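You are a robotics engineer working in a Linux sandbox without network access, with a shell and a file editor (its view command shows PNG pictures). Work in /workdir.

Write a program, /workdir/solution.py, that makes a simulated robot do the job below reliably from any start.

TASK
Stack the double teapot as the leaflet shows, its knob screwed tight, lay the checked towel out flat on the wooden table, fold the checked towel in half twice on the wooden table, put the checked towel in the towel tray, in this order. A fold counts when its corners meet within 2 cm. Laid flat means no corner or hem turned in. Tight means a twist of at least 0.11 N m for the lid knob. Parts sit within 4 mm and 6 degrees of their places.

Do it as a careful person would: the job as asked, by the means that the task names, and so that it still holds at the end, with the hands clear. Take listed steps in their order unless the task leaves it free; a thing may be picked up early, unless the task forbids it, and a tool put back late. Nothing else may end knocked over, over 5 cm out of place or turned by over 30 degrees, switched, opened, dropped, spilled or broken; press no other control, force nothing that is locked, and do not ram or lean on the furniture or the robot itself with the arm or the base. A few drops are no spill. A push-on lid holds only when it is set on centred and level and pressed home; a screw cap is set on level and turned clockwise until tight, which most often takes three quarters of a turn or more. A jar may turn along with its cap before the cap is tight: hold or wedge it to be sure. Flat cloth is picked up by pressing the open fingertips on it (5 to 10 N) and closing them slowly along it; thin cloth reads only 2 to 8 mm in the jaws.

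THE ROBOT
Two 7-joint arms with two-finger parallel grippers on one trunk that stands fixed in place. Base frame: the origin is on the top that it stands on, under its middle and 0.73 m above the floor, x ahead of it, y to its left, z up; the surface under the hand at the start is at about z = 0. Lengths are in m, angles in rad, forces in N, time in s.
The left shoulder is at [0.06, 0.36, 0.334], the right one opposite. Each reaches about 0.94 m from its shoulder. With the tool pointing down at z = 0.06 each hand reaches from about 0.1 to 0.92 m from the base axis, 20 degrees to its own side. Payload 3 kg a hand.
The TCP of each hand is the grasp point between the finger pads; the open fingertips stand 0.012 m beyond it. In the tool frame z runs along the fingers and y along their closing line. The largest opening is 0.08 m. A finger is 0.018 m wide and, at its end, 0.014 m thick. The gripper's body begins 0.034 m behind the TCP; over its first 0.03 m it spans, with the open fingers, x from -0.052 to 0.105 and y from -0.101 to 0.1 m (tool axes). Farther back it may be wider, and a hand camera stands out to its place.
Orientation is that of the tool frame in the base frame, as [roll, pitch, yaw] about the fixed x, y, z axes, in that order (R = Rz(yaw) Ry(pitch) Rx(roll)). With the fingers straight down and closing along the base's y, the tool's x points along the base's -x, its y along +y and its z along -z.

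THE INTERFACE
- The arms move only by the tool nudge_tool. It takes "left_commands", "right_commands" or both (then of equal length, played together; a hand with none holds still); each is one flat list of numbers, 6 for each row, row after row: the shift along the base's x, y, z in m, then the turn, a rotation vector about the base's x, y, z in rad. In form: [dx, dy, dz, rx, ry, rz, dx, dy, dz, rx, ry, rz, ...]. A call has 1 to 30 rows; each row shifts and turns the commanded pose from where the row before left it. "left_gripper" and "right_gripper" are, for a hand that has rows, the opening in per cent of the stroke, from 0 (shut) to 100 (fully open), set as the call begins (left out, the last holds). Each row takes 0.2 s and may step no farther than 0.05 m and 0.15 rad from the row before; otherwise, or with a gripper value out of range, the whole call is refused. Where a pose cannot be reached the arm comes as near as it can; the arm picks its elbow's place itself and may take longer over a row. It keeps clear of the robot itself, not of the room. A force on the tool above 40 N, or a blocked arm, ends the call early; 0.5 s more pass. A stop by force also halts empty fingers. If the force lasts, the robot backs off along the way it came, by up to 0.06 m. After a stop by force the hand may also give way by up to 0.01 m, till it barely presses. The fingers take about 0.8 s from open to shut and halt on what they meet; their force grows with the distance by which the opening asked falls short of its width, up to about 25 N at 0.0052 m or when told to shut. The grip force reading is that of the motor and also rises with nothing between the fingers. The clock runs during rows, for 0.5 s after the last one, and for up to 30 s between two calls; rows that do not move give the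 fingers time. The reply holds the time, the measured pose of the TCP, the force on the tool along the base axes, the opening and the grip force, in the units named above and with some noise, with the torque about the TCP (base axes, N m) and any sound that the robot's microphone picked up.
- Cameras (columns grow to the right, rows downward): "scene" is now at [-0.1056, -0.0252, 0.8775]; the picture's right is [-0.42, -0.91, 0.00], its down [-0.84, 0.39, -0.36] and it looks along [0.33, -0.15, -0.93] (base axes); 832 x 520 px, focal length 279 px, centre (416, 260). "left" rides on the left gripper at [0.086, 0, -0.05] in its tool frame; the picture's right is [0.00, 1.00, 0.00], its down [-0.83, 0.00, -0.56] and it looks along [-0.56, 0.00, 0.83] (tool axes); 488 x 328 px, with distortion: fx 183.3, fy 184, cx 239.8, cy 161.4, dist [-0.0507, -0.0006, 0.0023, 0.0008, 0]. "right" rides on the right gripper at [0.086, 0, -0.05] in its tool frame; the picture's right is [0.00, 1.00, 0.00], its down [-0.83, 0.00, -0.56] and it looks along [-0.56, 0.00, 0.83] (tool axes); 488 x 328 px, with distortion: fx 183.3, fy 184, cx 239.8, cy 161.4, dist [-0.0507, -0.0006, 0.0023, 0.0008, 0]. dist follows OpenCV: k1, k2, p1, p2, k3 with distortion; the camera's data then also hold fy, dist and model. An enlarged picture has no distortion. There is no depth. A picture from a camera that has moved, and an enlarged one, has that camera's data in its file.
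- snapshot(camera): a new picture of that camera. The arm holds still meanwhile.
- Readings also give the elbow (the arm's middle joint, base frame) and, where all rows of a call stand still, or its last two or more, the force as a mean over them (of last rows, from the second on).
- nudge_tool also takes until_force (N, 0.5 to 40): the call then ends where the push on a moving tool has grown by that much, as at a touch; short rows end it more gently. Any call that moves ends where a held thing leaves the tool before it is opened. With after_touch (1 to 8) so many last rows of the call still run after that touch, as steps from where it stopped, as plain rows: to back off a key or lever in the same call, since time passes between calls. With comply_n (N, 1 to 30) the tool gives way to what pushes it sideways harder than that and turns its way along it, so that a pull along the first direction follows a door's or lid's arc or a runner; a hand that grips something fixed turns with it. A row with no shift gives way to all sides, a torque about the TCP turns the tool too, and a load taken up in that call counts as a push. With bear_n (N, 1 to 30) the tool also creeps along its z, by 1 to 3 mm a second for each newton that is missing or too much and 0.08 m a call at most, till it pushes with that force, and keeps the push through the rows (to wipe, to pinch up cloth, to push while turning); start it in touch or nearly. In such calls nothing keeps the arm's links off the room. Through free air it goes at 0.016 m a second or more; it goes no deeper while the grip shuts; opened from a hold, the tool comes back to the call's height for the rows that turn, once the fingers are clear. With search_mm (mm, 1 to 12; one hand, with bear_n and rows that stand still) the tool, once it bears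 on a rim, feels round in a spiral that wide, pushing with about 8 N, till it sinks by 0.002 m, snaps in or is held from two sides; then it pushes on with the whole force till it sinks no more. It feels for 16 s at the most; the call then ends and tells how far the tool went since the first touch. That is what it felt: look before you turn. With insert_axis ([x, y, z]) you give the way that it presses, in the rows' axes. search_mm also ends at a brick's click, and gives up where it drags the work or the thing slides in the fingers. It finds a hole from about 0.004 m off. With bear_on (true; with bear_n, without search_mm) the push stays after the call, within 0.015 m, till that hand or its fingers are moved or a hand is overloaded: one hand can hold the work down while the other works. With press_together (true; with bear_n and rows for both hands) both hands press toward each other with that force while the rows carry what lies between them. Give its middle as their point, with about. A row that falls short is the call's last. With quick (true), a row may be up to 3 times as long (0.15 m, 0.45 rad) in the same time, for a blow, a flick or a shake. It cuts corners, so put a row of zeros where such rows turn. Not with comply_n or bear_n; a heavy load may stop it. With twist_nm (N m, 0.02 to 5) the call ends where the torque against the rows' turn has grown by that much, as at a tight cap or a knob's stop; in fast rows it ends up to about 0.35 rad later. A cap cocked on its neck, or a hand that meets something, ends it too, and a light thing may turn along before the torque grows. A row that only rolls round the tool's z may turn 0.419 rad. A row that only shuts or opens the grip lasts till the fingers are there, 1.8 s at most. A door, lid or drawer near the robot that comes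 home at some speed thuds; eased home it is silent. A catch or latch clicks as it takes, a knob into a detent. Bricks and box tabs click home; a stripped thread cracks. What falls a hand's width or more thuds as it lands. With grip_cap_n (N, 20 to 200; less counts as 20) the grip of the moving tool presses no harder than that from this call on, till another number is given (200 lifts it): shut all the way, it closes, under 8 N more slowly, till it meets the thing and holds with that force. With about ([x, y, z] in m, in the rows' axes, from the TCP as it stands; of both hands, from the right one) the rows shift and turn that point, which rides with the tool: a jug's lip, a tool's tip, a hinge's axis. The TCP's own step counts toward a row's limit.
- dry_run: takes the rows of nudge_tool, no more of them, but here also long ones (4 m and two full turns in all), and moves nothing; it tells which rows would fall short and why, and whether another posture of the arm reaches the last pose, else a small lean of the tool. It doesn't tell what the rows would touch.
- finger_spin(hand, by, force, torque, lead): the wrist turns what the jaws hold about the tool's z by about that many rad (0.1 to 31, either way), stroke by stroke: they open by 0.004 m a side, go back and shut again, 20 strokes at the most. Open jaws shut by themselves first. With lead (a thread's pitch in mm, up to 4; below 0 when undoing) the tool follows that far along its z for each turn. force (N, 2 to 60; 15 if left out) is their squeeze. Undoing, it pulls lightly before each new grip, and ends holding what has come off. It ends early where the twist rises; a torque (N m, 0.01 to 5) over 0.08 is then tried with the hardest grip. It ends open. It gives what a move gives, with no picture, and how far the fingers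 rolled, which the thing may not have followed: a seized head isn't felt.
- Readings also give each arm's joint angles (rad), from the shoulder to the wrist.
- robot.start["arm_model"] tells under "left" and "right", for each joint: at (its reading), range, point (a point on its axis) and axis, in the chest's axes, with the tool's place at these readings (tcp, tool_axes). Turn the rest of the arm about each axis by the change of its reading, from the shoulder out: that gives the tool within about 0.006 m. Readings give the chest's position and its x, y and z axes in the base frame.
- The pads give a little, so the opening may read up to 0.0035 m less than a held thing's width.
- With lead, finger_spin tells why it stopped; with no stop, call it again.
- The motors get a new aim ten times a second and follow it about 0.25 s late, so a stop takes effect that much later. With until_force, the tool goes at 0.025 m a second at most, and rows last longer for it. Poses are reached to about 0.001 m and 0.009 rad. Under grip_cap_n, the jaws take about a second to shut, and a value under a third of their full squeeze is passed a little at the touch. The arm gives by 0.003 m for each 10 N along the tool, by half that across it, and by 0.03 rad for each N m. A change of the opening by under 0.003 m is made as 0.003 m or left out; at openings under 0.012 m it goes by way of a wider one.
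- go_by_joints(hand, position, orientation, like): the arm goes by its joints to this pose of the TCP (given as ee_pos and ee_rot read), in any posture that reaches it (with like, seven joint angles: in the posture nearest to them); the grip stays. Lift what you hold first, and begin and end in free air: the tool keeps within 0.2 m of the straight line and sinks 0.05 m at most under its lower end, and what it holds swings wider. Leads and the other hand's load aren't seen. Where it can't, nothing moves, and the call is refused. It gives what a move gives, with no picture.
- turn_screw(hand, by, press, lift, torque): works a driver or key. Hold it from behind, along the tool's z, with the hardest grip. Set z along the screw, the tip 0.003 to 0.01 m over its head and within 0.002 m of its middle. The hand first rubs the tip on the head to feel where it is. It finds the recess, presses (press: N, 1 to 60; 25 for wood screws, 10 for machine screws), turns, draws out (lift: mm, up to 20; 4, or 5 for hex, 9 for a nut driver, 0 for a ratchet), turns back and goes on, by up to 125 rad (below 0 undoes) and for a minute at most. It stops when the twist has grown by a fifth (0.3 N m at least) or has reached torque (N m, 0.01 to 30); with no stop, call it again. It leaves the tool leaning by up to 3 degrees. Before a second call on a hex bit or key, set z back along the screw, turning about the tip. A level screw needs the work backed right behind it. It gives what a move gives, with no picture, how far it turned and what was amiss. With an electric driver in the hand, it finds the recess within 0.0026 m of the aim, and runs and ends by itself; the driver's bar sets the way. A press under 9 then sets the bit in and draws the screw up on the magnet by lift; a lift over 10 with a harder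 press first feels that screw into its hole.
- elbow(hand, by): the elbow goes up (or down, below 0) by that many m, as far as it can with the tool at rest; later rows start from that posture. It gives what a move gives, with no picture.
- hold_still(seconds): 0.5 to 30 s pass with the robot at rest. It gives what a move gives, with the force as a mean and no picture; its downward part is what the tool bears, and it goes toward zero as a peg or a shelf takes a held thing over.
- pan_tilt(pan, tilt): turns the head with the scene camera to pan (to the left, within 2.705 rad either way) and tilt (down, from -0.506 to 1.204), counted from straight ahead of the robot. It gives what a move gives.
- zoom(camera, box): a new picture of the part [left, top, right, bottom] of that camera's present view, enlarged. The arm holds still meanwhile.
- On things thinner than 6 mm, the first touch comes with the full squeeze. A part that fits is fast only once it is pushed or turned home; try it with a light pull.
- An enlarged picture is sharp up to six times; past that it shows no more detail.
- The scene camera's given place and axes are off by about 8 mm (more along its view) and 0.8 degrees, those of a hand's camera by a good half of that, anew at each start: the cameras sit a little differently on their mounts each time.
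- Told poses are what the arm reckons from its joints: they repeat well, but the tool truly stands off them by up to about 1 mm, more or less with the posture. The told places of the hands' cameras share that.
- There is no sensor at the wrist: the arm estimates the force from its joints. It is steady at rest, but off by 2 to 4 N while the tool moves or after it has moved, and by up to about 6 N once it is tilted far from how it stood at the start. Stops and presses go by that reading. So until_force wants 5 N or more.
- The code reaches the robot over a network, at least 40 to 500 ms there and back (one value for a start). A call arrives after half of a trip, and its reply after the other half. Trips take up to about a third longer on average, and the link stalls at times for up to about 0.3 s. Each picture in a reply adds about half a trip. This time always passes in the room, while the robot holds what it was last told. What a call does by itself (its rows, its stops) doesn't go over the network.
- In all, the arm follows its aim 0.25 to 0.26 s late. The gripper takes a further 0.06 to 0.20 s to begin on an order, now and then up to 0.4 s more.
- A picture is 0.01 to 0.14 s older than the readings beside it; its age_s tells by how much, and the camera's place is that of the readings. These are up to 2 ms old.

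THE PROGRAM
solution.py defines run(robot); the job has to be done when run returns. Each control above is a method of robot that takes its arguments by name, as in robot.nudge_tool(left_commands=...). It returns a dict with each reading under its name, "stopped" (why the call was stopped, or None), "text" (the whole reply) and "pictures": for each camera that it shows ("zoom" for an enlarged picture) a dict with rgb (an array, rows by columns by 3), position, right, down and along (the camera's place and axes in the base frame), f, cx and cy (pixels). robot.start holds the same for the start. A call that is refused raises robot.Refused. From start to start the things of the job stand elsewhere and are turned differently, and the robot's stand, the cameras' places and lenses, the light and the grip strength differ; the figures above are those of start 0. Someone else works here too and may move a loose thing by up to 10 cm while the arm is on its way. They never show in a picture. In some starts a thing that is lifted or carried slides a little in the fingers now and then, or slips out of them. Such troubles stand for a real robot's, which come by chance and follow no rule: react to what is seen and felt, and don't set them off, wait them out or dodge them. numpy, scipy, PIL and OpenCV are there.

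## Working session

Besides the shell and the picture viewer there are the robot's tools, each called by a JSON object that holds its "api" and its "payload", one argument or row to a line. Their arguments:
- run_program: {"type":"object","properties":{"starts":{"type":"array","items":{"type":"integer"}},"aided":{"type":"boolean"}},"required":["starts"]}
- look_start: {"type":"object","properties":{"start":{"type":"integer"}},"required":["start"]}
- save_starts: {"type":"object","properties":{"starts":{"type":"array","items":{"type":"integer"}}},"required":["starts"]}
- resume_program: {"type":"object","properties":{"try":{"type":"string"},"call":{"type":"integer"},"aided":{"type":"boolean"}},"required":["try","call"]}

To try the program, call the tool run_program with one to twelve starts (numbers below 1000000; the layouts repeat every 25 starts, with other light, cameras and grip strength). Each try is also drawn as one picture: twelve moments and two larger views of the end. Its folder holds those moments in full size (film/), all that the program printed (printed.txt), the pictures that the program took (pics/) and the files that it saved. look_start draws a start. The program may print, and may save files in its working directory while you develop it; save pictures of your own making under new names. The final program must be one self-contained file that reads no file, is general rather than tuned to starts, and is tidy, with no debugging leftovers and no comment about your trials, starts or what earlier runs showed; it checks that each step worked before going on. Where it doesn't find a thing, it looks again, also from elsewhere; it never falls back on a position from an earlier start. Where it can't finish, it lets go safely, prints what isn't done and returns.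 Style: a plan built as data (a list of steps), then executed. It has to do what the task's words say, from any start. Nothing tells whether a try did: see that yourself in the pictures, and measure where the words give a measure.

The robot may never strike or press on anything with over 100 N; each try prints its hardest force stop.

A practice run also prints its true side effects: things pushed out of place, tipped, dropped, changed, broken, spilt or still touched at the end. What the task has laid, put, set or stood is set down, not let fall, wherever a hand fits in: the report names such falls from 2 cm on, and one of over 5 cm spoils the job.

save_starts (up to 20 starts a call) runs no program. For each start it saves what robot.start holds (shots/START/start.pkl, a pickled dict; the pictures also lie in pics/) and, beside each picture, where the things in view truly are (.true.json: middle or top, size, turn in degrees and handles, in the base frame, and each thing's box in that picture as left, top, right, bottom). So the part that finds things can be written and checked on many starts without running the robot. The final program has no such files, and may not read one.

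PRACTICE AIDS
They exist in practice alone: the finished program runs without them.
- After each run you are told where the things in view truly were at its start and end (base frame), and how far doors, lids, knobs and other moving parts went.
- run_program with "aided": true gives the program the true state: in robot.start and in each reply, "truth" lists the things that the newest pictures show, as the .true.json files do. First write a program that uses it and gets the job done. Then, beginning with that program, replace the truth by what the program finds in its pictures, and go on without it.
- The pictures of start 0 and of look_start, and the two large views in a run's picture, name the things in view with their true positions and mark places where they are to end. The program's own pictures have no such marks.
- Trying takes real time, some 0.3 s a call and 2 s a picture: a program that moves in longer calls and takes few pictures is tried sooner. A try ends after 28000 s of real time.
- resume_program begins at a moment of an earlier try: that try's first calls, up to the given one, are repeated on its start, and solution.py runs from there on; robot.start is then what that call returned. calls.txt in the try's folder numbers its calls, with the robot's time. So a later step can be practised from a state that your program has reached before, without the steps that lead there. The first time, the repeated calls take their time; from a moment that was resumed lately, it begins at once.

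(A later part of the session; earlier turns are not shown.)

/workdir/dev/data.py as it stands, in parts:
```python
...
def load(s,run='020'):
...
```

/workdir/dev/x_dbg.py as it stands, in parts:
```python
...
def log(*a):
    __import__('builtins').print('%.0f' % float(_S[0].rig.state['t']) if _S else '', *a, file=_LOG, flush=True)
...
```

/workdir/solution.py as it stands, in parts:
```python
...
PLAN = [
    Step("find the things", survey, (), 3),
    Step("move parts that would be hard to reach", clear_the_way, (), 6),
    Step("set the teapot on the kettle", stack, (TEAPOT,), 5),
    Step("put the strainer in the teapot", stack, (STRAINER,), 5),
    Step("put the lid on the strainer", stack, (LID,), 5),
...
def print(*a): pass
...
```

```bash
cd /workdir; python - <<'E'
p='src/a_geom.py'; s=open(p).read()
s='''"""Stacks the double teapot, screws its knob tight, lays the towel flat, folds it twice and puts it in the tray.

The right hand's camera finds everything: the rigid parts by fitting their outlines, the towel by its colours.
PLAN, at the end of this file, lists the steps; each one checks its own result and is repeated where it fails.
Lengths are in metres and angles in radians, in the base frame, unless it says otherwise.
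"""
'''+s
open(p,'w').write(s)
E
./mk; python -m pyflakes solution.py; awk 'length>160' solution.py | wc -l; wc solution.py; grep -n "stage\|peek\|note(" solution.py; python - <<'E'
import json,glob
for t in json.load(open(sorted(glob.glob('/workdir/shots/3/pics/*scene*.true.json'))[0])):
    if 'board' in t['name'] or 'teapot'==t['name'][-6:]: print(t)
E
```

```text
1
  2168  12872 104397 solution.py
python3.13: No module named pyflakes
Traceback (most recent call last):
  File "<stdin>", line 3, in <module>
TypeError: string indices must be integers, not 'str'
```

{"api": "run_program", "payload": {
  "starts": [200,201,202,203,204,205,206,207,208,209,210,211]
}}

```text
start 200: the program ran to its end; ended at 558 s after 324 calls; force stops 0; side effects: none; picture: runs/181_start200/film.png
truly, at the start (base frame, m): enamel kettle middle [0.559, -0.315, 0.06], turned 45.0 degrees; enamel teapot middle [0.643, -0.446, 0.05], turned 45.0 degrees; tea strainer middle [0.757, -0.478, 0.028], turned 127.0 degrees; teapot lid middle [0.852, -0.378, 0.02], turned 0.0 degrees; knob collar middle [0.612, -0.112, 0.004], turned 166.0 degrees; lid knob middle [0.751, -0.333, 0.02], turned -158.0 degrees; checked towel middle [0.356, -0.076, 0.01], its own corners [[0.54, -0.034, 0.001], [0.321, 0.109, 0.019], [0.355, -0.083, 0.014], [0.387, -0.279, 0.002]], 59% lying open; wooden table top [0.265, -0.251, 0.0], turned 135.0 degrees; towel tray top [0.182, 0.142, 0.004], turned 123.0 degrees; teapot leaflet middle [0.471, -0.629, 0.133], turned 139.0 degrees; drying board middle [0.622, -0.339, 0.005], turned 135.0 degrees
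truly, at the end (base frame, m): enamel kettle middle [0.559, -0.315, 0.06], turned 45.0 degrees; enamel teapot middle [0.561, -0.314, 0.142], turned 47.0 degrees; tea strainer middle [0.557, -0.318, 0.167], turned 76.0 degrees; teapot lid middle [0.556, -0.317, 0.207], turned -125.0 degrees; knob collar middle [0.556, -0.317, 0.213], turned 40.0 degrees; lid knob middle [0.556, -0.317, 0.227], turned 80.0 degrees; checked towel middle [0.207, 0.144, 0.009], its own corners [[0.251, 0.255, 0.016], [0.243, 0.249, 0.005], [0.252, 0.253, 0.005], [0.249, 0.256, 0.013]], 28% lying open; wooden table top [0.265, -0.251, 0.0], turned 135.0 degrees; towel tray top [0.196, 0.151, 0.004], turned 123.0 degrees; towel tray middle [0.196, 0.151, 0.015], turned 123.0 degrees
The job is done.

start 201: the program ran to its end; ended at 676 s after 344 calls; force stops 0; side effects: none; picture: runs/181_start201/film.png
truly, at the start (base frame, m): enamel kettle middle [0.594, -0.351, 0.06], turned 45.0 degrees; enamel teapot middle [0.713, -0.506, 0.05], turned -25.0 degrees; tea strainer middle [0.798, -0.398, 0.038], turned -105.0 degrees; teapot lid middle [0.673, -0.174, 0.03], turned -22.0 degrees; knob collar middle [0.882, -0.442, 0.004], turned 75.0 degrees; lid knob middle [0.779, -0.221, 0.01], turned 25.0 degrees; checked towel middle [0.381, -0.181, 0.01], its own corners [[0.566, -0.15, 0.001], [0.346, 0.016, 0.001], [0.379, -0.189, 0.013], [0.4, -0.386, 0.002]], 60% lying open; wooden table top [0.301, -0.286, 0.0], turned 135.0 degrees; towel tray top [0.246, 0.097, 0.004], turned 139.0 degrees; teapot leaflet middle [0.485, -0.632, 0.133], turned 126.0 degrees; drying board middle [0.658, -0.375, 0.005], turned 135.0 degrees; towel tray middle [0.246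, 0.097, 0.015], turned 139.0 degrees
truly, at the end (base frame, m): enamel kettle middle [0.594, -0.35, 0.06], turned 45.0 degrees; enamel teapot middle [0.595, -0.35, 0.142], turned 47.0 degrees; tea strainer middle [0.592, -0.352, 0.167], turned -129.0 degrees; teapot lid middle [0.593, -0.353, 0.207], turned -132.0 degrees; knob collar middle [0.592, -0.353, 0.213], turned -31.0 degrees; lid knob middle [0.593, -0.353, 0.227], turned -107.0 degrees; checked towel middle [0.273, 0.109, 0.009], its own corners [[0.287, 0.226, 0.015], [0.278, 0.221, 0.005], [0.285, 0.226, 0.005], [0.285, 0.226, 0.014]], 27% lying open; wooden table top [0.301, -0.286, 0.0], turned 135.0 degrees; towel tray top [0.258, 0.112, 0.004], turned 139.0 degrees; towel tray middle [0.258, 0.112, 0.015], turned 139.0 degrees
The job is done.

start 202: the program ran to its end; ended at 788 s after 367 calls; force stops 0; side effects: none; picture: runs/181_start202/film.png
truly, at the start (base frame, m): enamel kettle middle [0.396, -0.524, 0.06], turned 0.0 degrees; enamel teapot middle [0.365, -0.676, 0.05], turned 0.0 degrees; tea strainer middle [0.519, -0.755, 0.032], turned 6.0 degrees; teapot lid middle [0.598, -0.668, 0.026], turned 81.0 degrees; knob collar middle [0.569, -0.51, 0.014], turned -161.0 degrees; lid knob middle [0.58, -0.424, 0.01], turned 43.0 degrees; checked towel middle [0.437, -0.214, 0.01], its own corners [[0.56, -0.355, 0.001], [0.588, -0.083, 0.001], [0.429, -0.217, 0.013], [0.272, -0.336, 0.002]], 59% lying open; wooden table top [0.21, -0.265, 0.0], turned 90.0 degrees; towel tray top [0.352, 0.113, 0.004], turned 65.0 degrees; towel tray middle [0.352, 0.113, 0.015], turned 65.0 degrees; drying board middle [0.425, -0.586, 0.005], turned 90.0 degrees
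truly, at the end (base frame, m): enamel kettle middle [0.397, -0.524, 0.06], turned 0.0 degrees; enamel teapot middle [0.399, -0.524, 0.142], turned 2.0 degrees; tea strainer middle [0.394, -0.523, 0.167], turned -140.0 degrees; teapot lid middle [0.394, -0.522, 0.207], turned -21.0 degrees; knob collar middle [0.393, -0.522, 0.213], turned 82.0 degrees; lid knob middle [0.394, -0.522, 0.227], turned -87.0 degrees; checked towel middle [0.37, 0.099, 0.008], its own corners [[0.489, 0.117, 0.007], [0.488, 0.114, 0.005], [0.486, 0.117, 0.006], [0.478, 0.089, 0.01]], 27% lying open; wooden table top [0.21, -0.265, 0.0], turned 90.0 degrees; towel tray top [0.367, 0.107, 0.004], turned 65.0 degrees; jar of coconut middle [0.495, 0.65, 0.033], turned 84.0 degrees; box of cocoa middle [0.38, 0.645, 0.031], turned 84.0 degrees; jar of pudding mix middle [0.515, 0.75, 0.033], turned 88.0 degrees; box of vanilla sugar middle [0.405, 0.75, 0.018], turned 88.0 degrees; box of chocolate drops middle [0.31, 0.74, 0.019], turned 88.0 degrees; towel tray middle [0.367, 0.107, 0.015], turned 65.0 degrees
The job is done.

start 203: the program ran to its end; ended at 750 s after 365 calls; force stops 0; side effects: none; picture: runs/181_start203/film.png
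truly, at the start (base frame, m): enamel kettle middle [0.605, -0.349, 0.06], turned 44.0 degrees; enamel teapot middle [0.751, -0.553, 0.04], turned -140.0 degrees; tea strainer middle [0.862, -0.429, 0.028], turned 155.0 degrees; teapot lid middle [0.804, -0.262, 0.026], turned -2.0 degrees; knob collar middle [0.852, -0.325, 0.011], turned -171.0 degrees; lid knob middle [0.54, -0.245, 0.01], turned -37.0 degrees; checked towel middle [0.377, -0.12, 0.01], its own corners [[0.563, -0.093, 0.001], [0.346, 0.078, 0.001], [0.375, -0.127, 0.012], [0.392, -0.325, 0.002]], 60% lying open; wooden table top [0.301, -0.286, 0.0], turned 135.0 degrees; towel tray top [0.204, 0.082, 0.004], turned 136.0 degrees; teapot leaflet middle [0.462, -0.656, 0.133], turned 127.0 degrees; drying board middle [0.669, -0.374, 0.005], turned 134.0 degrees
truly, at the end (base frame, m): enamel kettle middle [0.606, -0.349, 0.06], turned 44.0 degrees; enamel teapot middle [0.609, -0.347, 0.142], turned 45.0 degrees; tea strainer middle [0.604, -0.35, 0.167], turned 19.0 degrees; teapot lid middle [0.603, -0.35, 0.207], turned -144.0 degrees; knob collar middle [0.604, -0.35, 0.213], turned 78.0 degrees; lid knob middle [0.603, -0.35, 0.227], turned -138.0 degrees; checked towel middle [0.229, 0.089, 0.009], its own corners [[0.249, 0.205, 0.015], [0.239, 0.199, 0.005], [0.249, 0.204, 0.005], [0.246, 0.204, 0.014]], 27% lying open; wooden table top [0.301, -0.286, 0.0], turned 135.0 degrees; towel tray top [0.214, 0.094, 0.004], turned 136.0 degrees; towel tray middle [0.214, 0.094, 0.015], turned 136.0 degrees
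move parts that would be hard to reach: the collar is no longer where it was
move parts that would be hard to reach: the fingers missed the collar
The job is done.

start 204: the program ran to its end; ended at 674 s after 378 calls; force stops 0; side effects: none; picture: runs/181_start204/film.png
truly, at the start (base frame, m): enamel kettle middle [0.577, -0.32, 0.06], turned 46.0 degrees; enamel teapot middle [0.664, -0.449, 0.05], turned 46.0 degrees; tea strainer middle [0.853, -0.41, 0.026], turned 29.0 degrees; teapot lid middle [0.734, -0.272, 0.03], turned 136.0 degrees; knob collar middle [0.445, -0.237, 0.004], turned 134.0 degrees; lid knob middle [0.782, -0.232, 0.01], turned -175.0 degrees; checked towel middle [0.381, -0.027, 0.01], its own corners [[0.568, -0.008, 0.001], [0.358, 0.173, 0.001], [0.378, -0.034, 0.013], [0.386, -0.232, 0.002]], 60% lying open; wooden table top [0.265, -0.251, 0.0], turned 135.0 degrees; towel tray top [0.193, 0.149, 0.004], turned 146.0 degrees; teapot leaflet middle [0.469, -0.655, 0.133], turned 119.0 degrees; drying board middle [0.641, -0.342, 0.005], turned 136.0 degrees
truly, at the end (base frame, m): enamel kettle middle [0.578, -0.32, 0.06], turned 46.0 degrees; enamel teapot middle [0.581, -0.318, 0.142], turned 48.0 degrees; tea strainer middle [0.576, -0.321, 0.167], turned -70.0 degrees; teapot lid middle [0.575, -0.321, 0.207], turned 44.0 degrees; knob collar middle [0.575, -0.32, 0.213], turned 11.0 degrees; lid knob middle [0.575, -0.321, 0.227], turned 63.0 degrees; checked towel middle [0.216, 0.165, 0.009], its own corners [[0.216, 0.28, 0.01], [0.208, 0.276, 0.005], [0.215, 0.285, 0.005], [0.211, 0.283, 0.008]], 28% lying open; wooden table top [0.265, -0.251, 0.0], turned 135.0 degrees;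 towel tray top [0.203, 0.166, 0.004], turned 146.0 degrees; towel tray middle [0.203, 0.166, 0.015], turned 146.0 degrees
move parts that would be hard to reach: the strainer is no longer where it was
put the lid on the strainer: the lid is no longer where it was
The job is done.

start 205: the program ran to its end; ended at 722 s after 406 calls; force stops 0; side effects: none; picture: runs/181_start205/film.png
truly, at the start (base frame, m): enamel kettle middle [0.559, -0.315, 0.06], turned 45.0 degrees; enamel teapot middle [0.733, -0.476, 0.045], turned 49.0 degrees; tea strainer middle [0.85, -0.352, 0.032], turned -153.0 degrees; teapot lid middle [0.762, -0.23, 0.026], turned 89.0 degrees; knob collar middle [0.516, -0.124, 0.004], turned 52.0 degrees; lid knob middle [0.677, -0.117, 0.01], turned -78.0 degrees; checked towel middle [0.387, -0.03, 0.01], its own corners [[0.573, -0.005, 0.001], [0.36, 0.169, 0.001], [0.385, -0.038, 0.012], [0.399, -0.235, 0.002]], 60% lying open; wooden table top [0.265, -0.251, 0.0], turned 135.0 degrees; towel tray top [0.156, 0.129, 0.004], turned 133.0 degrees; teapot leaflet middle [0.49, -0.661, 0.133], turned 138.0 degrees; drying board middle [0.622, -0.339, 0.005], turned 135.0 degrees
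truly, at the end (base frame, m): enamel kettle middle [0.56, -0.313, 0.06], turned 42.0 degrees; enamel teapot middle [0.563, -0.311, 0.142], turned 43.0 degrees; tea strainer middle [0.562, -0.313, 0.167], turned -82.0 degrees; teapot lid middle [0.561, -0.313, 0.207], turned 17.0 degrees; knob collar middle [0.56, -0.313, 0.213], turned -27.0 degrees; lid knob middle [0.561, -0.313, 0.227], turned -173.0 degrees; checked towel middle [0.171, 0.14, 0.008], its own corners [[0.195, 0.25, 0.013], [0.197, 0.25, 0.005], [0.206, 0.254, 0.005], [0.201, 0.252, 0.013]], 28% lying open; wooden table top [0.265, -0.251, 0.0], turned 135.0 degrees; towel tray top [0.167, 0.14, 0.004], turned 133.0 degrees; towel tray middle [0.167, 0.14, 0.015], turned 133.0 degrees
set the teapot on the kettle: the teapot is no longer where it was
put the lid on the strainer: the lid does not sit right
The job is done.

start 206: the program ran to its end; ended at 581 s after 325 calls; force stops 1, the hardest at 40 N; side effects: none; picture: runs/181_start206/film.png
truly, at the start (base frame, m): enamel kettle middle [0.559, -0.315, 0.06], turned 45.0 degrees; enamel teapot middle [0.746, -0.462, 0.045], turned 141.0 degrees; tea strainer middle [0.779, -0.324, 0.038], turned -160.0 degrees; teapot lid middle [0.716, -0.271, 0.03], turned 135.0 degrees; knob collar middle [0.638, -0.092, 0.004], turned 46.0 degrees; lid knob middle [0.743, -0.208, 0.01], turned -8.0 degrees; checked towel middle [0.325, -0.135, 0.01], its own corners [[0.512, -0.127, 0.001], [0.317, 0.065, 0.001], [0.323, -0.143, 0.013], [0.317, -0.34, 0.002]], 60% lying open; wooden table top [0.265, -0.251, 0.0], turned 135.0 degrees; towel tray top [0.171, 0.154, 0.004], turned 120.0 degrees; teapot leaflet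 middle [0.456, -0.608, 0.133], turned 137.0 degrees; drying board middle [0.622, -0.339, 0.005], turned 135.0 degrees
truly, at the end (base frame, m): enamel kettle middle [0.559, -0.315, 0.06], turned 45.0 degrees; enamel teapot middle [0.562, -0.315, 0.142], turned 45.0 degrees; tea strainer middle [0.56, -0.319, 0.167], turned 82.0 degrees; teapot lid middle [0.561, -0.319, 0.207], turned 10.0 degrees; knob collar middle [0.56, -0.319, 0.213], turned -99.0 degrees; lid knob middle [0.561, -0.319, 0.227], turned -149.0 degrees; checked towel middle [0.195, 0.164, 0.008], its own corners [[0.241, 0.266, 0.011], [0.247, 0.269, 0.005], [0.254, 0.272, 0.006], [0.239, 0.268, 0.01]], 28% lying open; wooden table top [0.265, -0.251, 0.0], turned 135.0 degrees; towel tray top [0.189, 0.167, 0.004], turned 120.0 degrees; towel tray middle [0.189, 0.167, 0.015], turned 120.0 degrees
The job is done.

start 207: the program ran to its end; ended at 605 s after 365 calls; force stops 1, the hardest at 40 N; side effects: none; picture: runs/181_start207/film.png
truly, at the start (base frame, m): enamel kettle middle [0.559, -0.315, 0.06], turned 45.0 degrees; enamel teapot middle [0.687, -0.496, 0.048], turned -45.0 degrees; tea strainer middle [0.789, -0.452, 0.028], turned -60.0 degrees; teapot lid middle [0.733, -0.237, 0.03], turned 41.0 degrees; knob collar middle [0.534, -0.108, 0.004], turned -45.0 degrees; lid knob middle [0.559, -0.172, 0.01], turned 62.0 degrees; checked towel middle [0.38, -0.057, 0.01], its own corners [[0.567, -0.04, 0.001], [0.365, 0.138, 0.014], [0.378, -0.066, 0.013], [0.383, -0.262, 0.002]], 60% lying open; wooden table top [0.265, -0.251, 0.0], turned 135.0 degrees; towel tray top [0.191, 0.112, 0.004], turned 135.0 degrees; teapot leaflet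 middle [0.475, -0.657, 0.133], turned 127.0 degrees; drying board middle [0.622, -0.339, 0.005], turned 135.0 degrees
truly, at the end (base frame, m): enamel kettle middle [0.559, -0.315, 0.06], turned 45.0 degrees; enamel teapot middle [0.561, -0.313, 0.142], turned 47.0 degrees; tea strainer middle [0.557, -0.315, 0.167], turned -125.0 degrees; teapot lid middle [0.556, -0.316, 0.207], turned -92.0 degrees; knob collar middle [0.556, -0.316, 0.213], turned -177.0 degrees; lid knob middle [0.556, -0.316, 0.227], turned -64.0 degrees; checked towel middle [0.222, 0.135, 0.009], its own corners [[0.244, 0.254, 0.01], [0.233, 0.245, 0.005], [0.241, 0.251, 0.005], [0.241, 0.253, 0.009]], 27% lying open; wooden table top [0.265, -0.251, 0.0], turned 135.0 degrees; towel tray top [0.208, 0.13, 0.004], turned 134.0 degrees; towel tray middle [0.208, 0.13, 0.015], turned 134.0 degrees
put the knob on the stud: the knob does not sit right
put the knob on the stud: the collar is not in view
put the knob on the stud: the collar is not in view
The job is done.

start 208: the program ran to its end; ended at 623 s after 337 calls; force stops 0; side effects: none; picture: runs/181_start208/film.png
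truly, at the start (base frame, m): enamel kettle middle [0.559, -0.315, 0.06], turned 45.0 degrees; enamel teapot middle [0.643, -0.446, 0.05], turned 45.0 degrees; tea strainer middle [0.796, -0.44, 0.028], turned -114.0 degrees; teapot lid middle [0.777, -0.231, 0.021], turned -125.0 degrees; knob collar middle [0.536, -0.085, 0.005], turned 112.0 degrees; lid knob middle [0.751, -0.489, 0.01], turned 125.0 degrees; checked towel middle [0.393, -0.059, 0.01], its own corners [[0.577, -0.021, 0.001], [0.353, 0.137, 0.001], [0.391, -0.066, 0.012], [0.418, -0.262, 0.002]], 59% lying open; wooden table top [0.265, -0.251, 0.0], turned 135.0 degrees; towel tray top [0.192, 0.142, 0.004], turned 139.0 degrees; teapot leaflet middle [0.46, -0.613, 0.133], turned 139.0 degrees; drying board middle [0.622, -0.339, 0.005], turned 135.0 degrees
truly, at the end (base frame, m): enamel kettle middle [0.559, -0.315, 0.06], turned 45.0 degrees; enamel teapot middle [0.561, -0.314, 0.142], turned 46.0 degrees; tea strainer middle [0.559, -0.318, 0.167], turned 137.0 degrees; teapot lid middle [0.56, -0.319, 0.207], turned 126.0 degrees; knob collar middle [0.56, -0.318, 0.213], turned -17.0 degrees; lid knob middle [0.56, -0.319, 0.227], turned 37.0 degrees; checked towel middle [0.2, 0.154, 0.019], its own corners [[0.167, 0.05, 0.005], [0.208, 0.079, 0.005], [0.215, 0.076, 0.006], [0.176, 0.059, 0.007]], 21% lying open; wooden table top [0.265, -0.251, 0.0], turned 135.0 degrees; towel tray top [0.203, 0.155, 0.004], turned 139.0 degrees; towel tray middle [0.203, 0.155, 0.015], turned 139.0 degrees
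The job is done.

start 209: the program ran to its end; ended at 682 s after 345 calls; force stops 0; side effects: none; picture: runs/181_start209/film.png
truly, at the start (base frame, m): enamel kettle middle [0.523, -0.28, 0.06], turned 45.0 degrees; enamel teapot middle [0.608, -0.411, 0.05], turned 45.0 degrees; tea strainer middle [0.743, -0.435, 0.028], turned 123.0 degrees; teapot lid middle [0.653, -0.172, 0.03], turned -129.0 degrees; knob collar middle [0.801, -0.359, 0.004], turned 76.0 degrees; lid knob middle [0.719, -0.314, 0.02], turned 67.0 degrees; checked towel middle [0.354, -0.063, 0.01], its own corners [[0.539, -0.028, 0.001], [0.317, 0.134, 0.001], [0.353, -0.07, 0.013], [0.375, -0.267, 0.002]], 59% lying open; wooden table top [0.23, -0.216, 0.0], turned 135.0 degrees; towel tray top [0.164, 0.176, 0.004], turned 123.0 degrees; teapot leaflet middle [0.409, -0.563, 0.133], turned 140.0 degrees; drying board middle [0.587, -0.304, 0.005], turned 135.0 degrees
truly, at the end (base frame, m): enamel kettle middle [0.524, -0.28, 0.06], turned 45.0 degrees; enamel teapot middle [0.527, -0.278, 0.142], turned 46.0 degrees; tea strainer middle [0.526, -0.281, 0.167], turned 19.0 degrees; teapot lid middle [0.525, -0.281, 0.207], turned 106.0 degrees; knob collar middle [0.525, -0.281, 0.213], turned -29.0 degrees; lid knob middle [0.525, -0.281, 0.227], turned -61.0 degrees; checked towel middle [0.194, 0.191, 0.009], its own corners [[0.24, 0.298, 0.011], [0.229, 0.297, 0.005], [0.239, 0.299, 0.005], [0.238, 0.295, 0.01]], 27% lying open; wooden table top [0.23, -0.216, 0.0], turned 135.0 degrees; towel tray top [0.182, 0.188, 0.004], turned 123.0 degrees; towel tray middle [0.182, 0.188, 0.015], turned 123.0 degrees
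put the strainer in the teapot: the strainer is no longer where it was
The job is done.

start 210: the program ran to its end; ended at 529 s after 259 calls; force stops 0; side effects: none; picture: runs/181_start210/film.png
truly, at the start (base frame, m): enamel kettle middle [0.372, -0.518, 0.06], turned 0.0 degrees; enamel teapot middle [0.339, -0.67, 0.05], turned 0.0 degrees; tea strainer middle [0.419, -0.772, 0.028], turned -91.0 degrees; teapot lid middle [0.502, -0.679, 0.03], turned 175.0 degrees; knob collar middle [0.549, -0.342, 0.004], turned -88.0 degrees; lid knob middle [0.525, -0.57, 0.02], turned -174.0 degrees; checked towel middle [0.348, -0.243, 0.01], its own corners [[0.512, -0.335, 0.001], [0.447, -0.069, 0.001], [0.344, -0.247, 0.013], [0.234, -0.414, 0.002]], 60% lying open; wooden table top [0.21, -0.265, 0.0], turned 90.0 degrees; towel tray top [0.362, 0.058, 0.004], turned 86.0 degrees; teapot leaflet middle [0.109, -0.71, 0.133], turned 86.0 degrees; towel tray middle [0.362, 0.058, 0.015], turned 86.0 degrees
truly, at the end (base frame, m): enamel kettle middle [0.372, -0.518, 0.06], turned 0.0 degrees; enamel teapot middle [0.373, -0.517, 0.142], turned 3.0 degrees; tea strainer middle [0.369, -0.517, 0.167], turned -68.0 degrees; teapot lid middle [0.369, -0.516, 0.207], turned 176.0 degrees; knob collar middle [0.595, -0.234, 0.014], turned 61.0 degrees; lid knob middle [0.525, -0.57, 0.02], turned -174.0 degrees; checked towel middle [0.348, -0.243, 0.01], its own corners [[0.512, -0.335, 0.001], [0.447, -0.069, 0.001], [0.344, -0.247, 0.013], [0.234, -0.414, 0.002]], 60% lying open; wooden table top [0.21, -0.265, 0.0], turned 90.0 degrees; towel tray top [0.362, 0.058, 0.004], turned 86.0 degrees; towel tray middle [0.362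, 0.058, 0.015], turned 86.0 degrees; jar of coconut middle [0.495, 0.65, 0.033], turned 84.0 degrees; box of cocoa middle [0.38, 0.645, 0.031], turned 84.0 degrees; jar of pudding mix middle [0.515, 0.75, 0.033], turned 88.0 degrees; box of vanilla sugar middle [0.405, 0.75, 0.018], turned 88.0 degrees; box of chocolate drops middle [0.31, 0.74, 0.019], turned 88.0 degrees
put the collar on the stud: stopped in row 7 (right hand): the held thing left the tool; the commanded pose is now the measured one
put the collar on the stud: the collar is nowhere to be seen
put the collar on the stud: stopped in row 8 (right hand): the arm was blocked (forearm on something outside); the commanded pose is now the measured one
backing off: stopped in row 3 (right hand): the arm was blocked (forearm on something outside); the commanded pose is now the measured one
put the collar on the stud: stopped in row 9 (right hand): the arm was blocked (forearm on something outside); the commanded pose is now the measured one
backing off: stopped in row 4 (right hand): the arm was blocked (forearm on something outside); the commanded pose is now the measured one
put the collar on the stud: the collar is nowhere to be seen
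Not done: put the collar on the stud; put the knob on the stud; screw the knob tight; find the tray; lay the towel out flat; pull the towel square; fold the towel once; fold the towel again; turn the folded towel about; put the towel in the tray

start 211: the program ran to its end; ended at 640 s after 345 calls; force stops 0; side effects: none; picture: runs/181_start211/film.png
truly, at the start (base frame, m): enamel kettle middle [0.559, -0.315, 0.06], turned 45.0 degrees; enamel teapot middle [0.717, -0.501, 0.045], turned 59.0 degrees; tea strainer middle [0.799, -0.324, 0.038], turned -46.0 degrees; teapot lid middle [0.716, -0.271, 0.03], turned 135.0 degrees; knob collar middle [0.582, -0.104, 0.004], turned -157.0 degrees; lid knob middle [0.644, -0.086, 0.01], turned -67.0 degrees; checked towel middle [0.327, -0.099, 0.01], its own corners [[0.514, -0.084, 0.001], [0.316, 0.094, 0.016], [0.325, -0.108, 0.012], [0.328, -0.304, 0.002]], 60% lying open; wooden table top [0.265, -0.251, 0.0], turned 135.0 degrees; towel tray top [0.195, 0.131, 0.004], turned 128.0 degrees; teapot leaflet middle [0.407, -0.591, 0.133], turned 136.0 degrees; drying board middle [0.622, -0.339, 0.005], turned 135.0 degrees
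truly, at the end (base frame, m): enamel kettle middle [0.56, -0.315, 0.06], turned 45.0 degrees; enamel teapot middle [0.563, -0.314, 0.142], turned 47.0 degrees; tea strainer middle [0.561, -0.317, 0.167], turned 49.0 degrees; teapot lid middle [0.56, -0.318, 0.207], turned 89.0 degrees; knob collar middle [0.56, -0.317, 0.213], turned 136.0 degrees; lid knob middle [0.56, -0.318, 0.227], turned -180.0 degrees; checked towel middle [0.215, 0.135, 0.01], its own corners [[0.243, 0.244, 0.014], [0.238, 0.248, 0.005], [0.242, 0.252, 0.006], [0.24, 0.247, 0.012]], 28% lying open; wooden table top [0.265, -0.251, 0.0], turned 135.0 degrees; towel tray top [0.206, 0.14, 0.004], turned 128.0 degrees; towel tray middle [0.206, 0.14, 0.015], turned 128.0 degrees
The job is done.
```

```bash
cd /workdir; cp solution.py dev/sol_181.py; for s in 202 208; do grep -n zoom runs/181_start$s/calls.txt | tail -22 | awk '{printf "%s ",$1}' | sed 's/[0-9]*://g'; echo; done; grep zoom runs/181_start210/calls.txt | awk '{printf "%s ",$1}'; python - <<'E'
import glob,cv2,numpy as np
ims=[]
for s in (202,208):
    pics=sorted(glob.glob('/workdir/runs/181_start%d/pics/*_zoom.png'%s))[-20:]
    for p in pics:
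        im=cv2.imread(p); im=cv2.resize(np.clip(im*(100/im.mean()),0,255).astype(np.uint8),(293,197)); cv2.putText(im,p[-12:-9],(3,14),0,0.5,(0,255,255)); ims.append(im)
for k in (0,1): cv2.imwrite('/workdir/pics/m%d.png'%k,np.vstack([np.hstack(ims[20*k+i:20*k+i+5]) for i in range(0,20,5)]))
E
```

```text
210 215 239 245 257 262 286 288 294 296 302 304 314 321 323 335 337 339 341 347 349 367 
191 196 218 223 234 239 258 260 266 268 278 284 286 298 300 302 304 310 312 318 320 337 
3 5 6 7 8 9 11 13 15 17 19 21 23 25 27 33 40 42 44 46 48 54 61 63 65 67 69 75 82 84 86 88 90 101 103 105 107 109 111 113 115 116 118 121 123 125 127 129 131 133 135 136 138 140 142 144 146 148 150 152 154 156 158 161 163 165 167 169 175 180 185 187 189 191 193 196 198 200 202 204 206 208 210 212 214 216 218 220 222 224 226 228 230 232 234 236 238 240 242 244 247 249 251 253 255 
```

View /workdir/pics/m0.png

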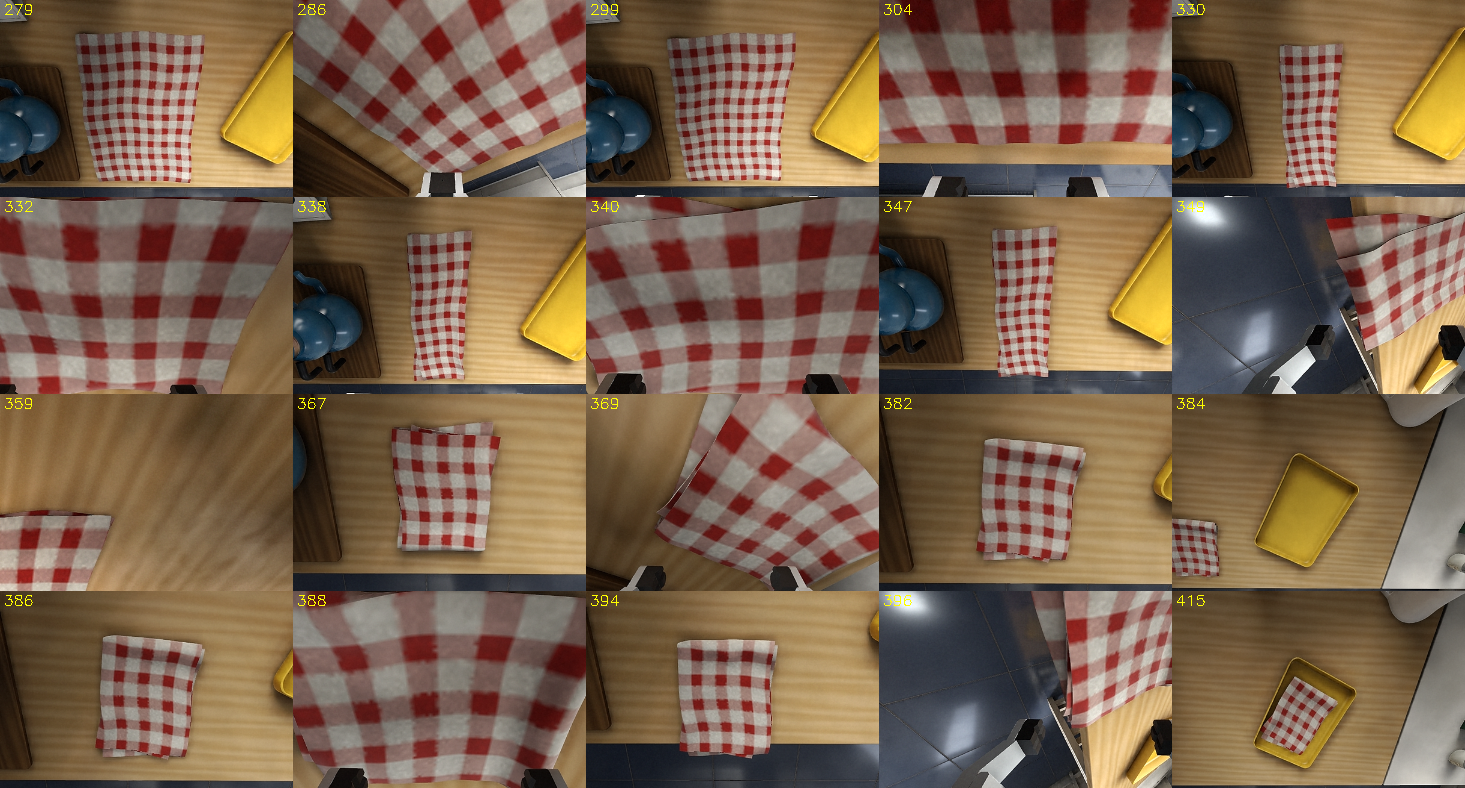

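View /workdir/pics/m1.png

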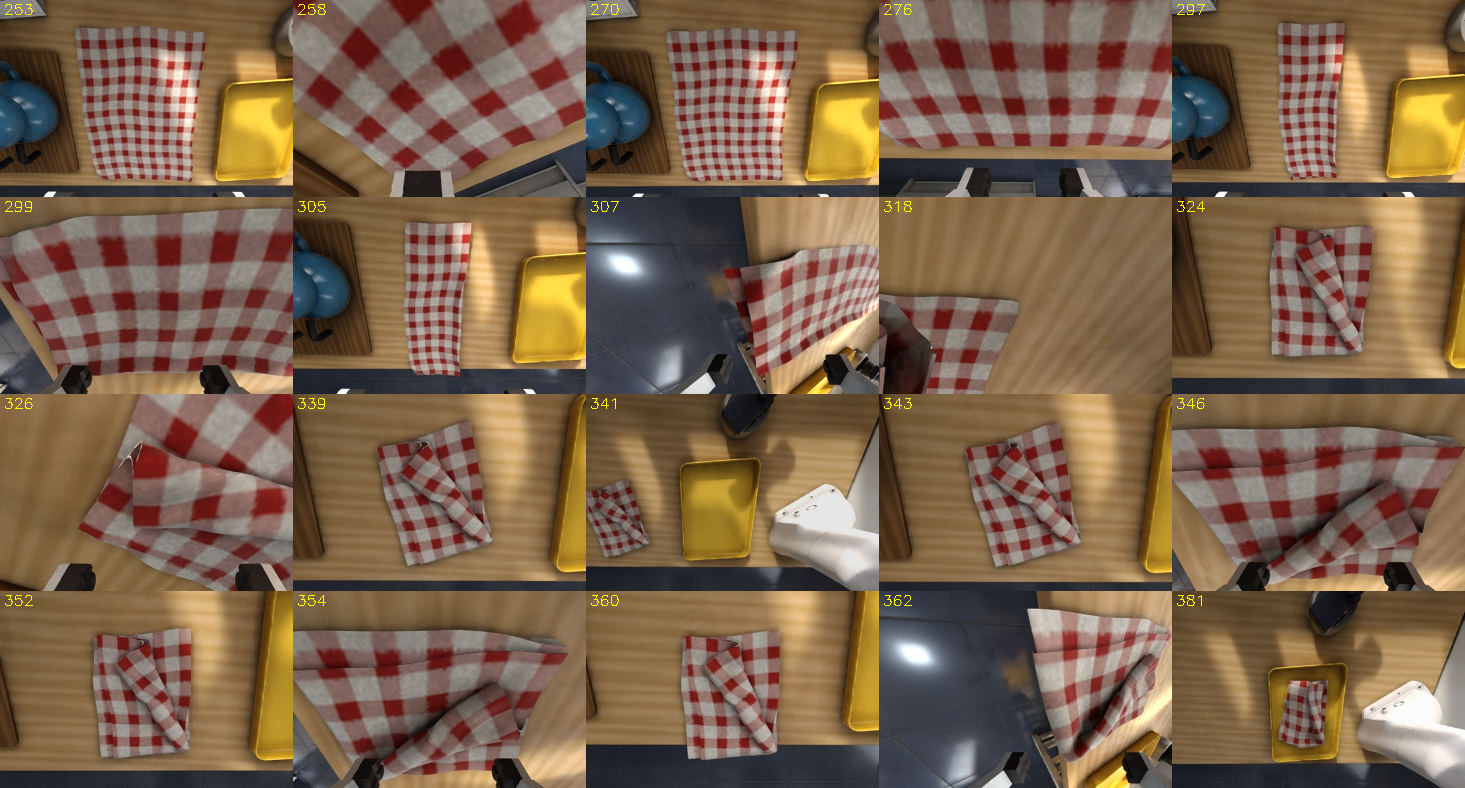

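```bash
cd /workdir; python - <<'E'
import glob,re,collections
for r in range(160,181):
    out=[]
    for d in sorted(glob.glob('runs/%d_start*'%r)):
        try: L=open(d+'/log.txt').read().split('\n')
        except: continue
        f1=[l for l in L if ' F1 ' in l]; f2=[l for l in L if ' F2 ' in l]; tr=[l for l in L if ' TRAY ' in l]
        if f1:
            a,b=re.findall(r'\[(-?\d+),(-?\d+),-?\d+\]',f1[0].split(' F1 ')[1])[:2]
            out.append('%s:%s/%s'%(d.split('start')[1],a[0],b[0])+('>'+f2[0].split(' F2 ')[1].split()[0] if f2 else '')+('>'+tr[-1].split('TRAY ')[1].split()[0] if tr else ''))
    if out: print(r,*out)
E
ls runs/181_start208/film; sed -n 258,280p runs/181_start208/calls.txt | tr '\n' ';'; sed -n 236,258p runs/181_start202/calls.txt | tr '\n' ';'
```

```text
163 6:-2/2
164 22:-3/3
166 6:-2/2
167 6:-3/3
168 6:-10/1
169 6:-4/1
170 2:2/-32
171 106:-34/4>39>39 107:-2/2 111:-2/2 115:-2/1>15 117:-2/4 120:-3/3 121:-3/0
174 100:-34/4>45 102:-2/2>11>10 107:-34/6 108:-33/5>61>65 110:-9/2>16>12 113:-6/2>16>17 114:-1/1>9>9 116:-2/1>12>16 117:-1/1>9>10 122:-3/1>10>11
175 100:-8/1>18>22 106:-49/3 107:-2/1>11>14 108:-4/1>20>21 111:-2/2>10>9 120:-8/2>21>21 124:-2/1>19>19
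179 125:-5/1>17>18 126:-2/1>11>12 129:-4/1>13>15 130:-2/1>12>12 131:-1/1>7>12 134:-1/1>12>12 144:-2/-1>8>9 145:-2/1>11>12 148:-2/0>12>15
00_0s.png
01_45s.png
02_75s.png
03_98s.png
04_127s.png
05_163s.png
06_218s.png
07_272s.png
08_338s.png
09_423s.png
10_527s.png
11_623s.png
258 476.7 s zoom;259 480.4 s nudge_tool;260 480.5 s zoom;261 481.7 s nudge_tool;262 484.6 s nudge_tool;263 486.5 s nudge_tool;264 487.9 s nudge_tool;265 491.2 s nudge_tool;266 491.4 s zoom;267 495.1 s nudge_tool;268 495.4 s zoom;269 496.6 s nudge_tool;270 499.1 s nudge_tool;271 500.4 s nudge_tool;272 501.4 s nudge_tool;273 502.6 s nudge_tool;274 503.7 s nudge_tool;275 504.8 s nudge_tool;276 506.1 s nudge_tool;277 512.1 s nudge_tool;278 512.3 s zoom;279 514.5 s nudge_tool;280 517.5 s nudge_tool;236 490.2 s nudge_tool;237 492.7 s go_by_joints;238 494.6 s nudge_tool;239 495.1 s zoom;240 497.5 s nudge_tool;241 501.7 s nudge_tool;242 505.6 s nudge_tool;243 508.6 s nudge_tool;244 510.6 s nudge_tool;245 511.1 s zoom;246 512.7 s nudge_tool;247 515.9 s nudge_tool;248 519.0 s nudge_tool;249 521.2 s nudge_tool;250 522.9 s nudge_tool;251 525.9 s nudge_tool;252 527.9 s nudge_tool;253 529.0 s nudge_tool;254 533.4 s nudge_tool;255 537.3 s nudge_tool;256 539.3 s nudge_tool;257 539.8 s zoom;258 542.1 s nudge_tool;
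```

```bash
cd /workdir; python - <<'E'
import glob,re,collections
far=[];near=[]
for r in range(140,181):
    for d in sorted(glob.glob('runs/%d_start*'%r)):
        try: L=open(d+'/log.txt').read().split('\n')
        except: continue
        es=[]
        for l in L:
            m=re.search(r' e([+-][\d.]+)$',l)
            if m: es.append(float(m.group(1)))
            if ' F1 ' in l and len(es)>=2:
                a,b=re.findall(r'\[(-?\d+),(-?\d+),-?\d+\]',l.split(' F1 ')[1])[:2]
                near.append((es[-2],int(b[0]))); far.append((es[-1],int(a[0]),d[5:].replace('_start',':'))); es=[]
print(sorted(far)); print(sorted(near))
E
python - <<'E'
import cv2,numpy as np
ims=[cv2.imread('/workdir/runs/181_start%s_zoom.png'%n) for n in ('208/pics/307','208/pics/318','208/pics/324','202/pics/299','202/pics/304','202/pics/349')]
ims=[np.clip(im*(100/im.mean()),0,255).astype(np.uint8) for im in ims]
cv2.imwrite('/workdir/pics/m0.png',np.vstack([np.hstack(ims[:3]),np.hstack(ims[3:])]))
E
```

```text
[(-5.7, -2, '171:117'), (-5.5, -33, '174:108'), (-5.4, -34, '174:107'), (-4.8, -34, '171:106'), (-4.8, -1, '174:117'), (-4.0, -3, '171:120'), (-3.8, -3, '171:121'), (-3.7, -34, '174:100'), (-3.5, -2, '171:107'), (-3.1, -9, '174:110'), (-2.7, -3, '174:122'), (-1.9, -2, '171:115'), (-1.9, -2, '174:116'), (-1.9, -1, '174:114'), (-1.3, -2, '171:111'), (-1.2, -3, '167:6'), (-1.1, -49, '175:106'), (-1.1, -10, '168:6'), (-1.0, -8, '175:120'), (-1.0, -4, '169:6'), (-0.2, -2, '166:6'), (0.9, -2, '179:145'), (1.0, -6, '174:113'), (1.0, -4, '175:108'), (1.0, -2, '174:102'), (1.9, 2, '170:2'), (2.7, -2, '175:124'), (3.4, -2, '175:107'), (3.6, -8, '175:100'), (3.8, -4, '179:129'), (4.1, -1, '179:134'), (4.5, -2, '179:148'), (5.0, -3, '164:22'), (5.0, -1, '179:131'), (5.1, -2, '163:6'),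 (5.6, -2, '175:111'), (6.1, -2, '179:130'), (7.5, -2, '179:126'), (7.8, -5, '179:125'), (7.9, -2, '179:144')]
[(-1.4, -32), (-1.0, 3), (0.4, 1), (0.4, 1), (0.5, 1), (0.5, 2), (0.6, 1), (0.6, 3), (0.9, 1), (0.9, 2), (1.0, 1), (1.0, 1), (1.1, 1), (1.2, 3), (1.3, 6), (1.5, 1), (1.5, 1), (1.5, 4), (1.5, 5), (1.6, 2), (1.8, 0), (1.9, 1), (1.9, 4), (2.0, 2), (2.1, 1), (2.3, 1), (2.5, 1), (2.5, 1), (2.5, 3), (2.6, 2), (2.6, 2), (2.7, 2), (2.8, 2), (3.1, 4), (3.3, -1), (3.3, 1), (3.4, 0), (3.5, 2), (3.9, 1), (4.0, 1)]
```

View /workdir/pics/m0.png

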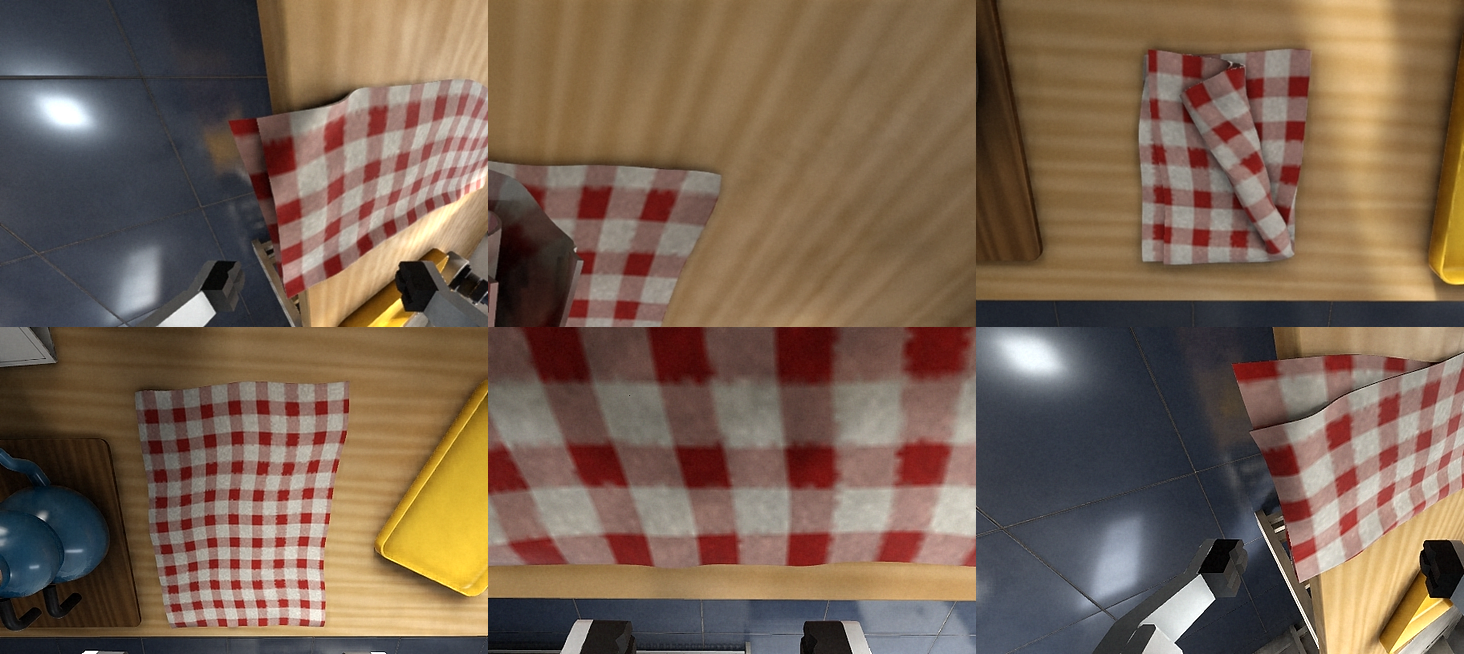

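```bash
cd /workdir; cat dev/t_sv.py | head -30; cat dev/lib.py; python - <<'E'
import cv2,numpy as np
ims=[cv2.imread('/workdir/runs/181_start%s_zoom.png'%n) for n in ('208/pics/253','208/pics/270','208/pics/297')]
ims=[cv2.resize(np.clip(im*(100/im.mean()),0,255).astype(np.uint8)[200:328,130:340],None,fx=2.3,fy=2.3,interpolation=cv2.INTER_CUBIC) for im in ims]
b=[cv2.imread('/workdir/runs/181_start%s_zoom.png'%n) for n in ('208/pics/258','208/pics/276','208/pics/299')]
b=[cv2.resize(np.clip(im*(100/im.mean()),0,255).astype(np.uint8),(ims[0].shape[1],324)) for im in b]
cv2.imwrite('/workdir/pics/m0.png',np.vstack([np.hstack(ims),np.hstack(b)]))
E
```

```text
import sys,glob,json,os,time
exec(''.join(open(f).read() for f in sorted(glob.glob('/workdir/src/[a-z]_*.py'))))
def views_of(d):
    m=json.load(open(d+'/mount.json')); out=[]
    for f in sorted(glob.glob(d+'/pics/*_zoom.png')):
        def mk(f=f):
            P=json.load(open(f[:-4]+'.json')); P['rgb']=cv2.imread(f)[...,::-1].copy(); return View(P,np.array(m[0]),np.array(m[1]))
        out.append((int(os.path.basename(f)[:3]),mk))
    return out
if __name__=='__main__':
    d='/workdir/runs/'+sys.argv[1]; V=[mk() for _,mk in views_of(d)[:6]]; wide,whole,tiles=V[0],V[1],V[2:]
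    T=Table([wide,whole]); k=detect(KETTLE,[whole],T.spots(np.array([.6,-.33,0]),0.4))[0][1]; k=Pose(at_height(k.p + UP * 0.1 @ k.R.T, BOARD_TOP), np.eye(3)); k=with_limbs(KETTLE,k,tiles)[1]
    print('board',find_board([whole],k,T.facing).p)
    hide_thing(tiles,KETTLE,k)
    for kind in PARTS:
        f=detect(kind,tiles,T.spots(k.p+0.05*T.along+0.07*T.out,0.5)); print(kind.name,[(round(float(s),2),carry(p,kind.centre).round(3).tolist(),round(np.degrees(tilt_of(p)))) for s,p in f])
        if f and f[0][0]>0.4: hide_thing(tiles,kind,with_limbs(kind,f[0][1],tiles)[1] if kind.limbs else f[0][1])
    cv2.imwrite('/workdir/pics/m0.png',cv2.resize(np.vstack([np.hstack([(t.rgb*(0.5+0.5*t.clear[...,None]))[...,::-1] for t in tiles[i:i+2]]) for i in(0,2)]),(976,656)))
import glob,sys
sys.path[:0]=['/workdir/dev']
for _f in sorted(glob.glob('/workdir/src/[a-y]_*.py')): exec(compile(open(_f).read(),_f,'exec'),globals())
from data import load,mont,pic
np.set_printoptions(precision=4,suppress=True,linewidth=170)
def table_of(st):
    from truth import truth
    w=truth(st%25)['wooden table']; f=rad(w['yaw']-90); tb=Table.__new__(Table); tb.facing=f; tb.out,tb.along=heading(f),heading(f-np.pi/2); tb.edge=np.array(w['top'])@tb.out+0.402; return tb
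```

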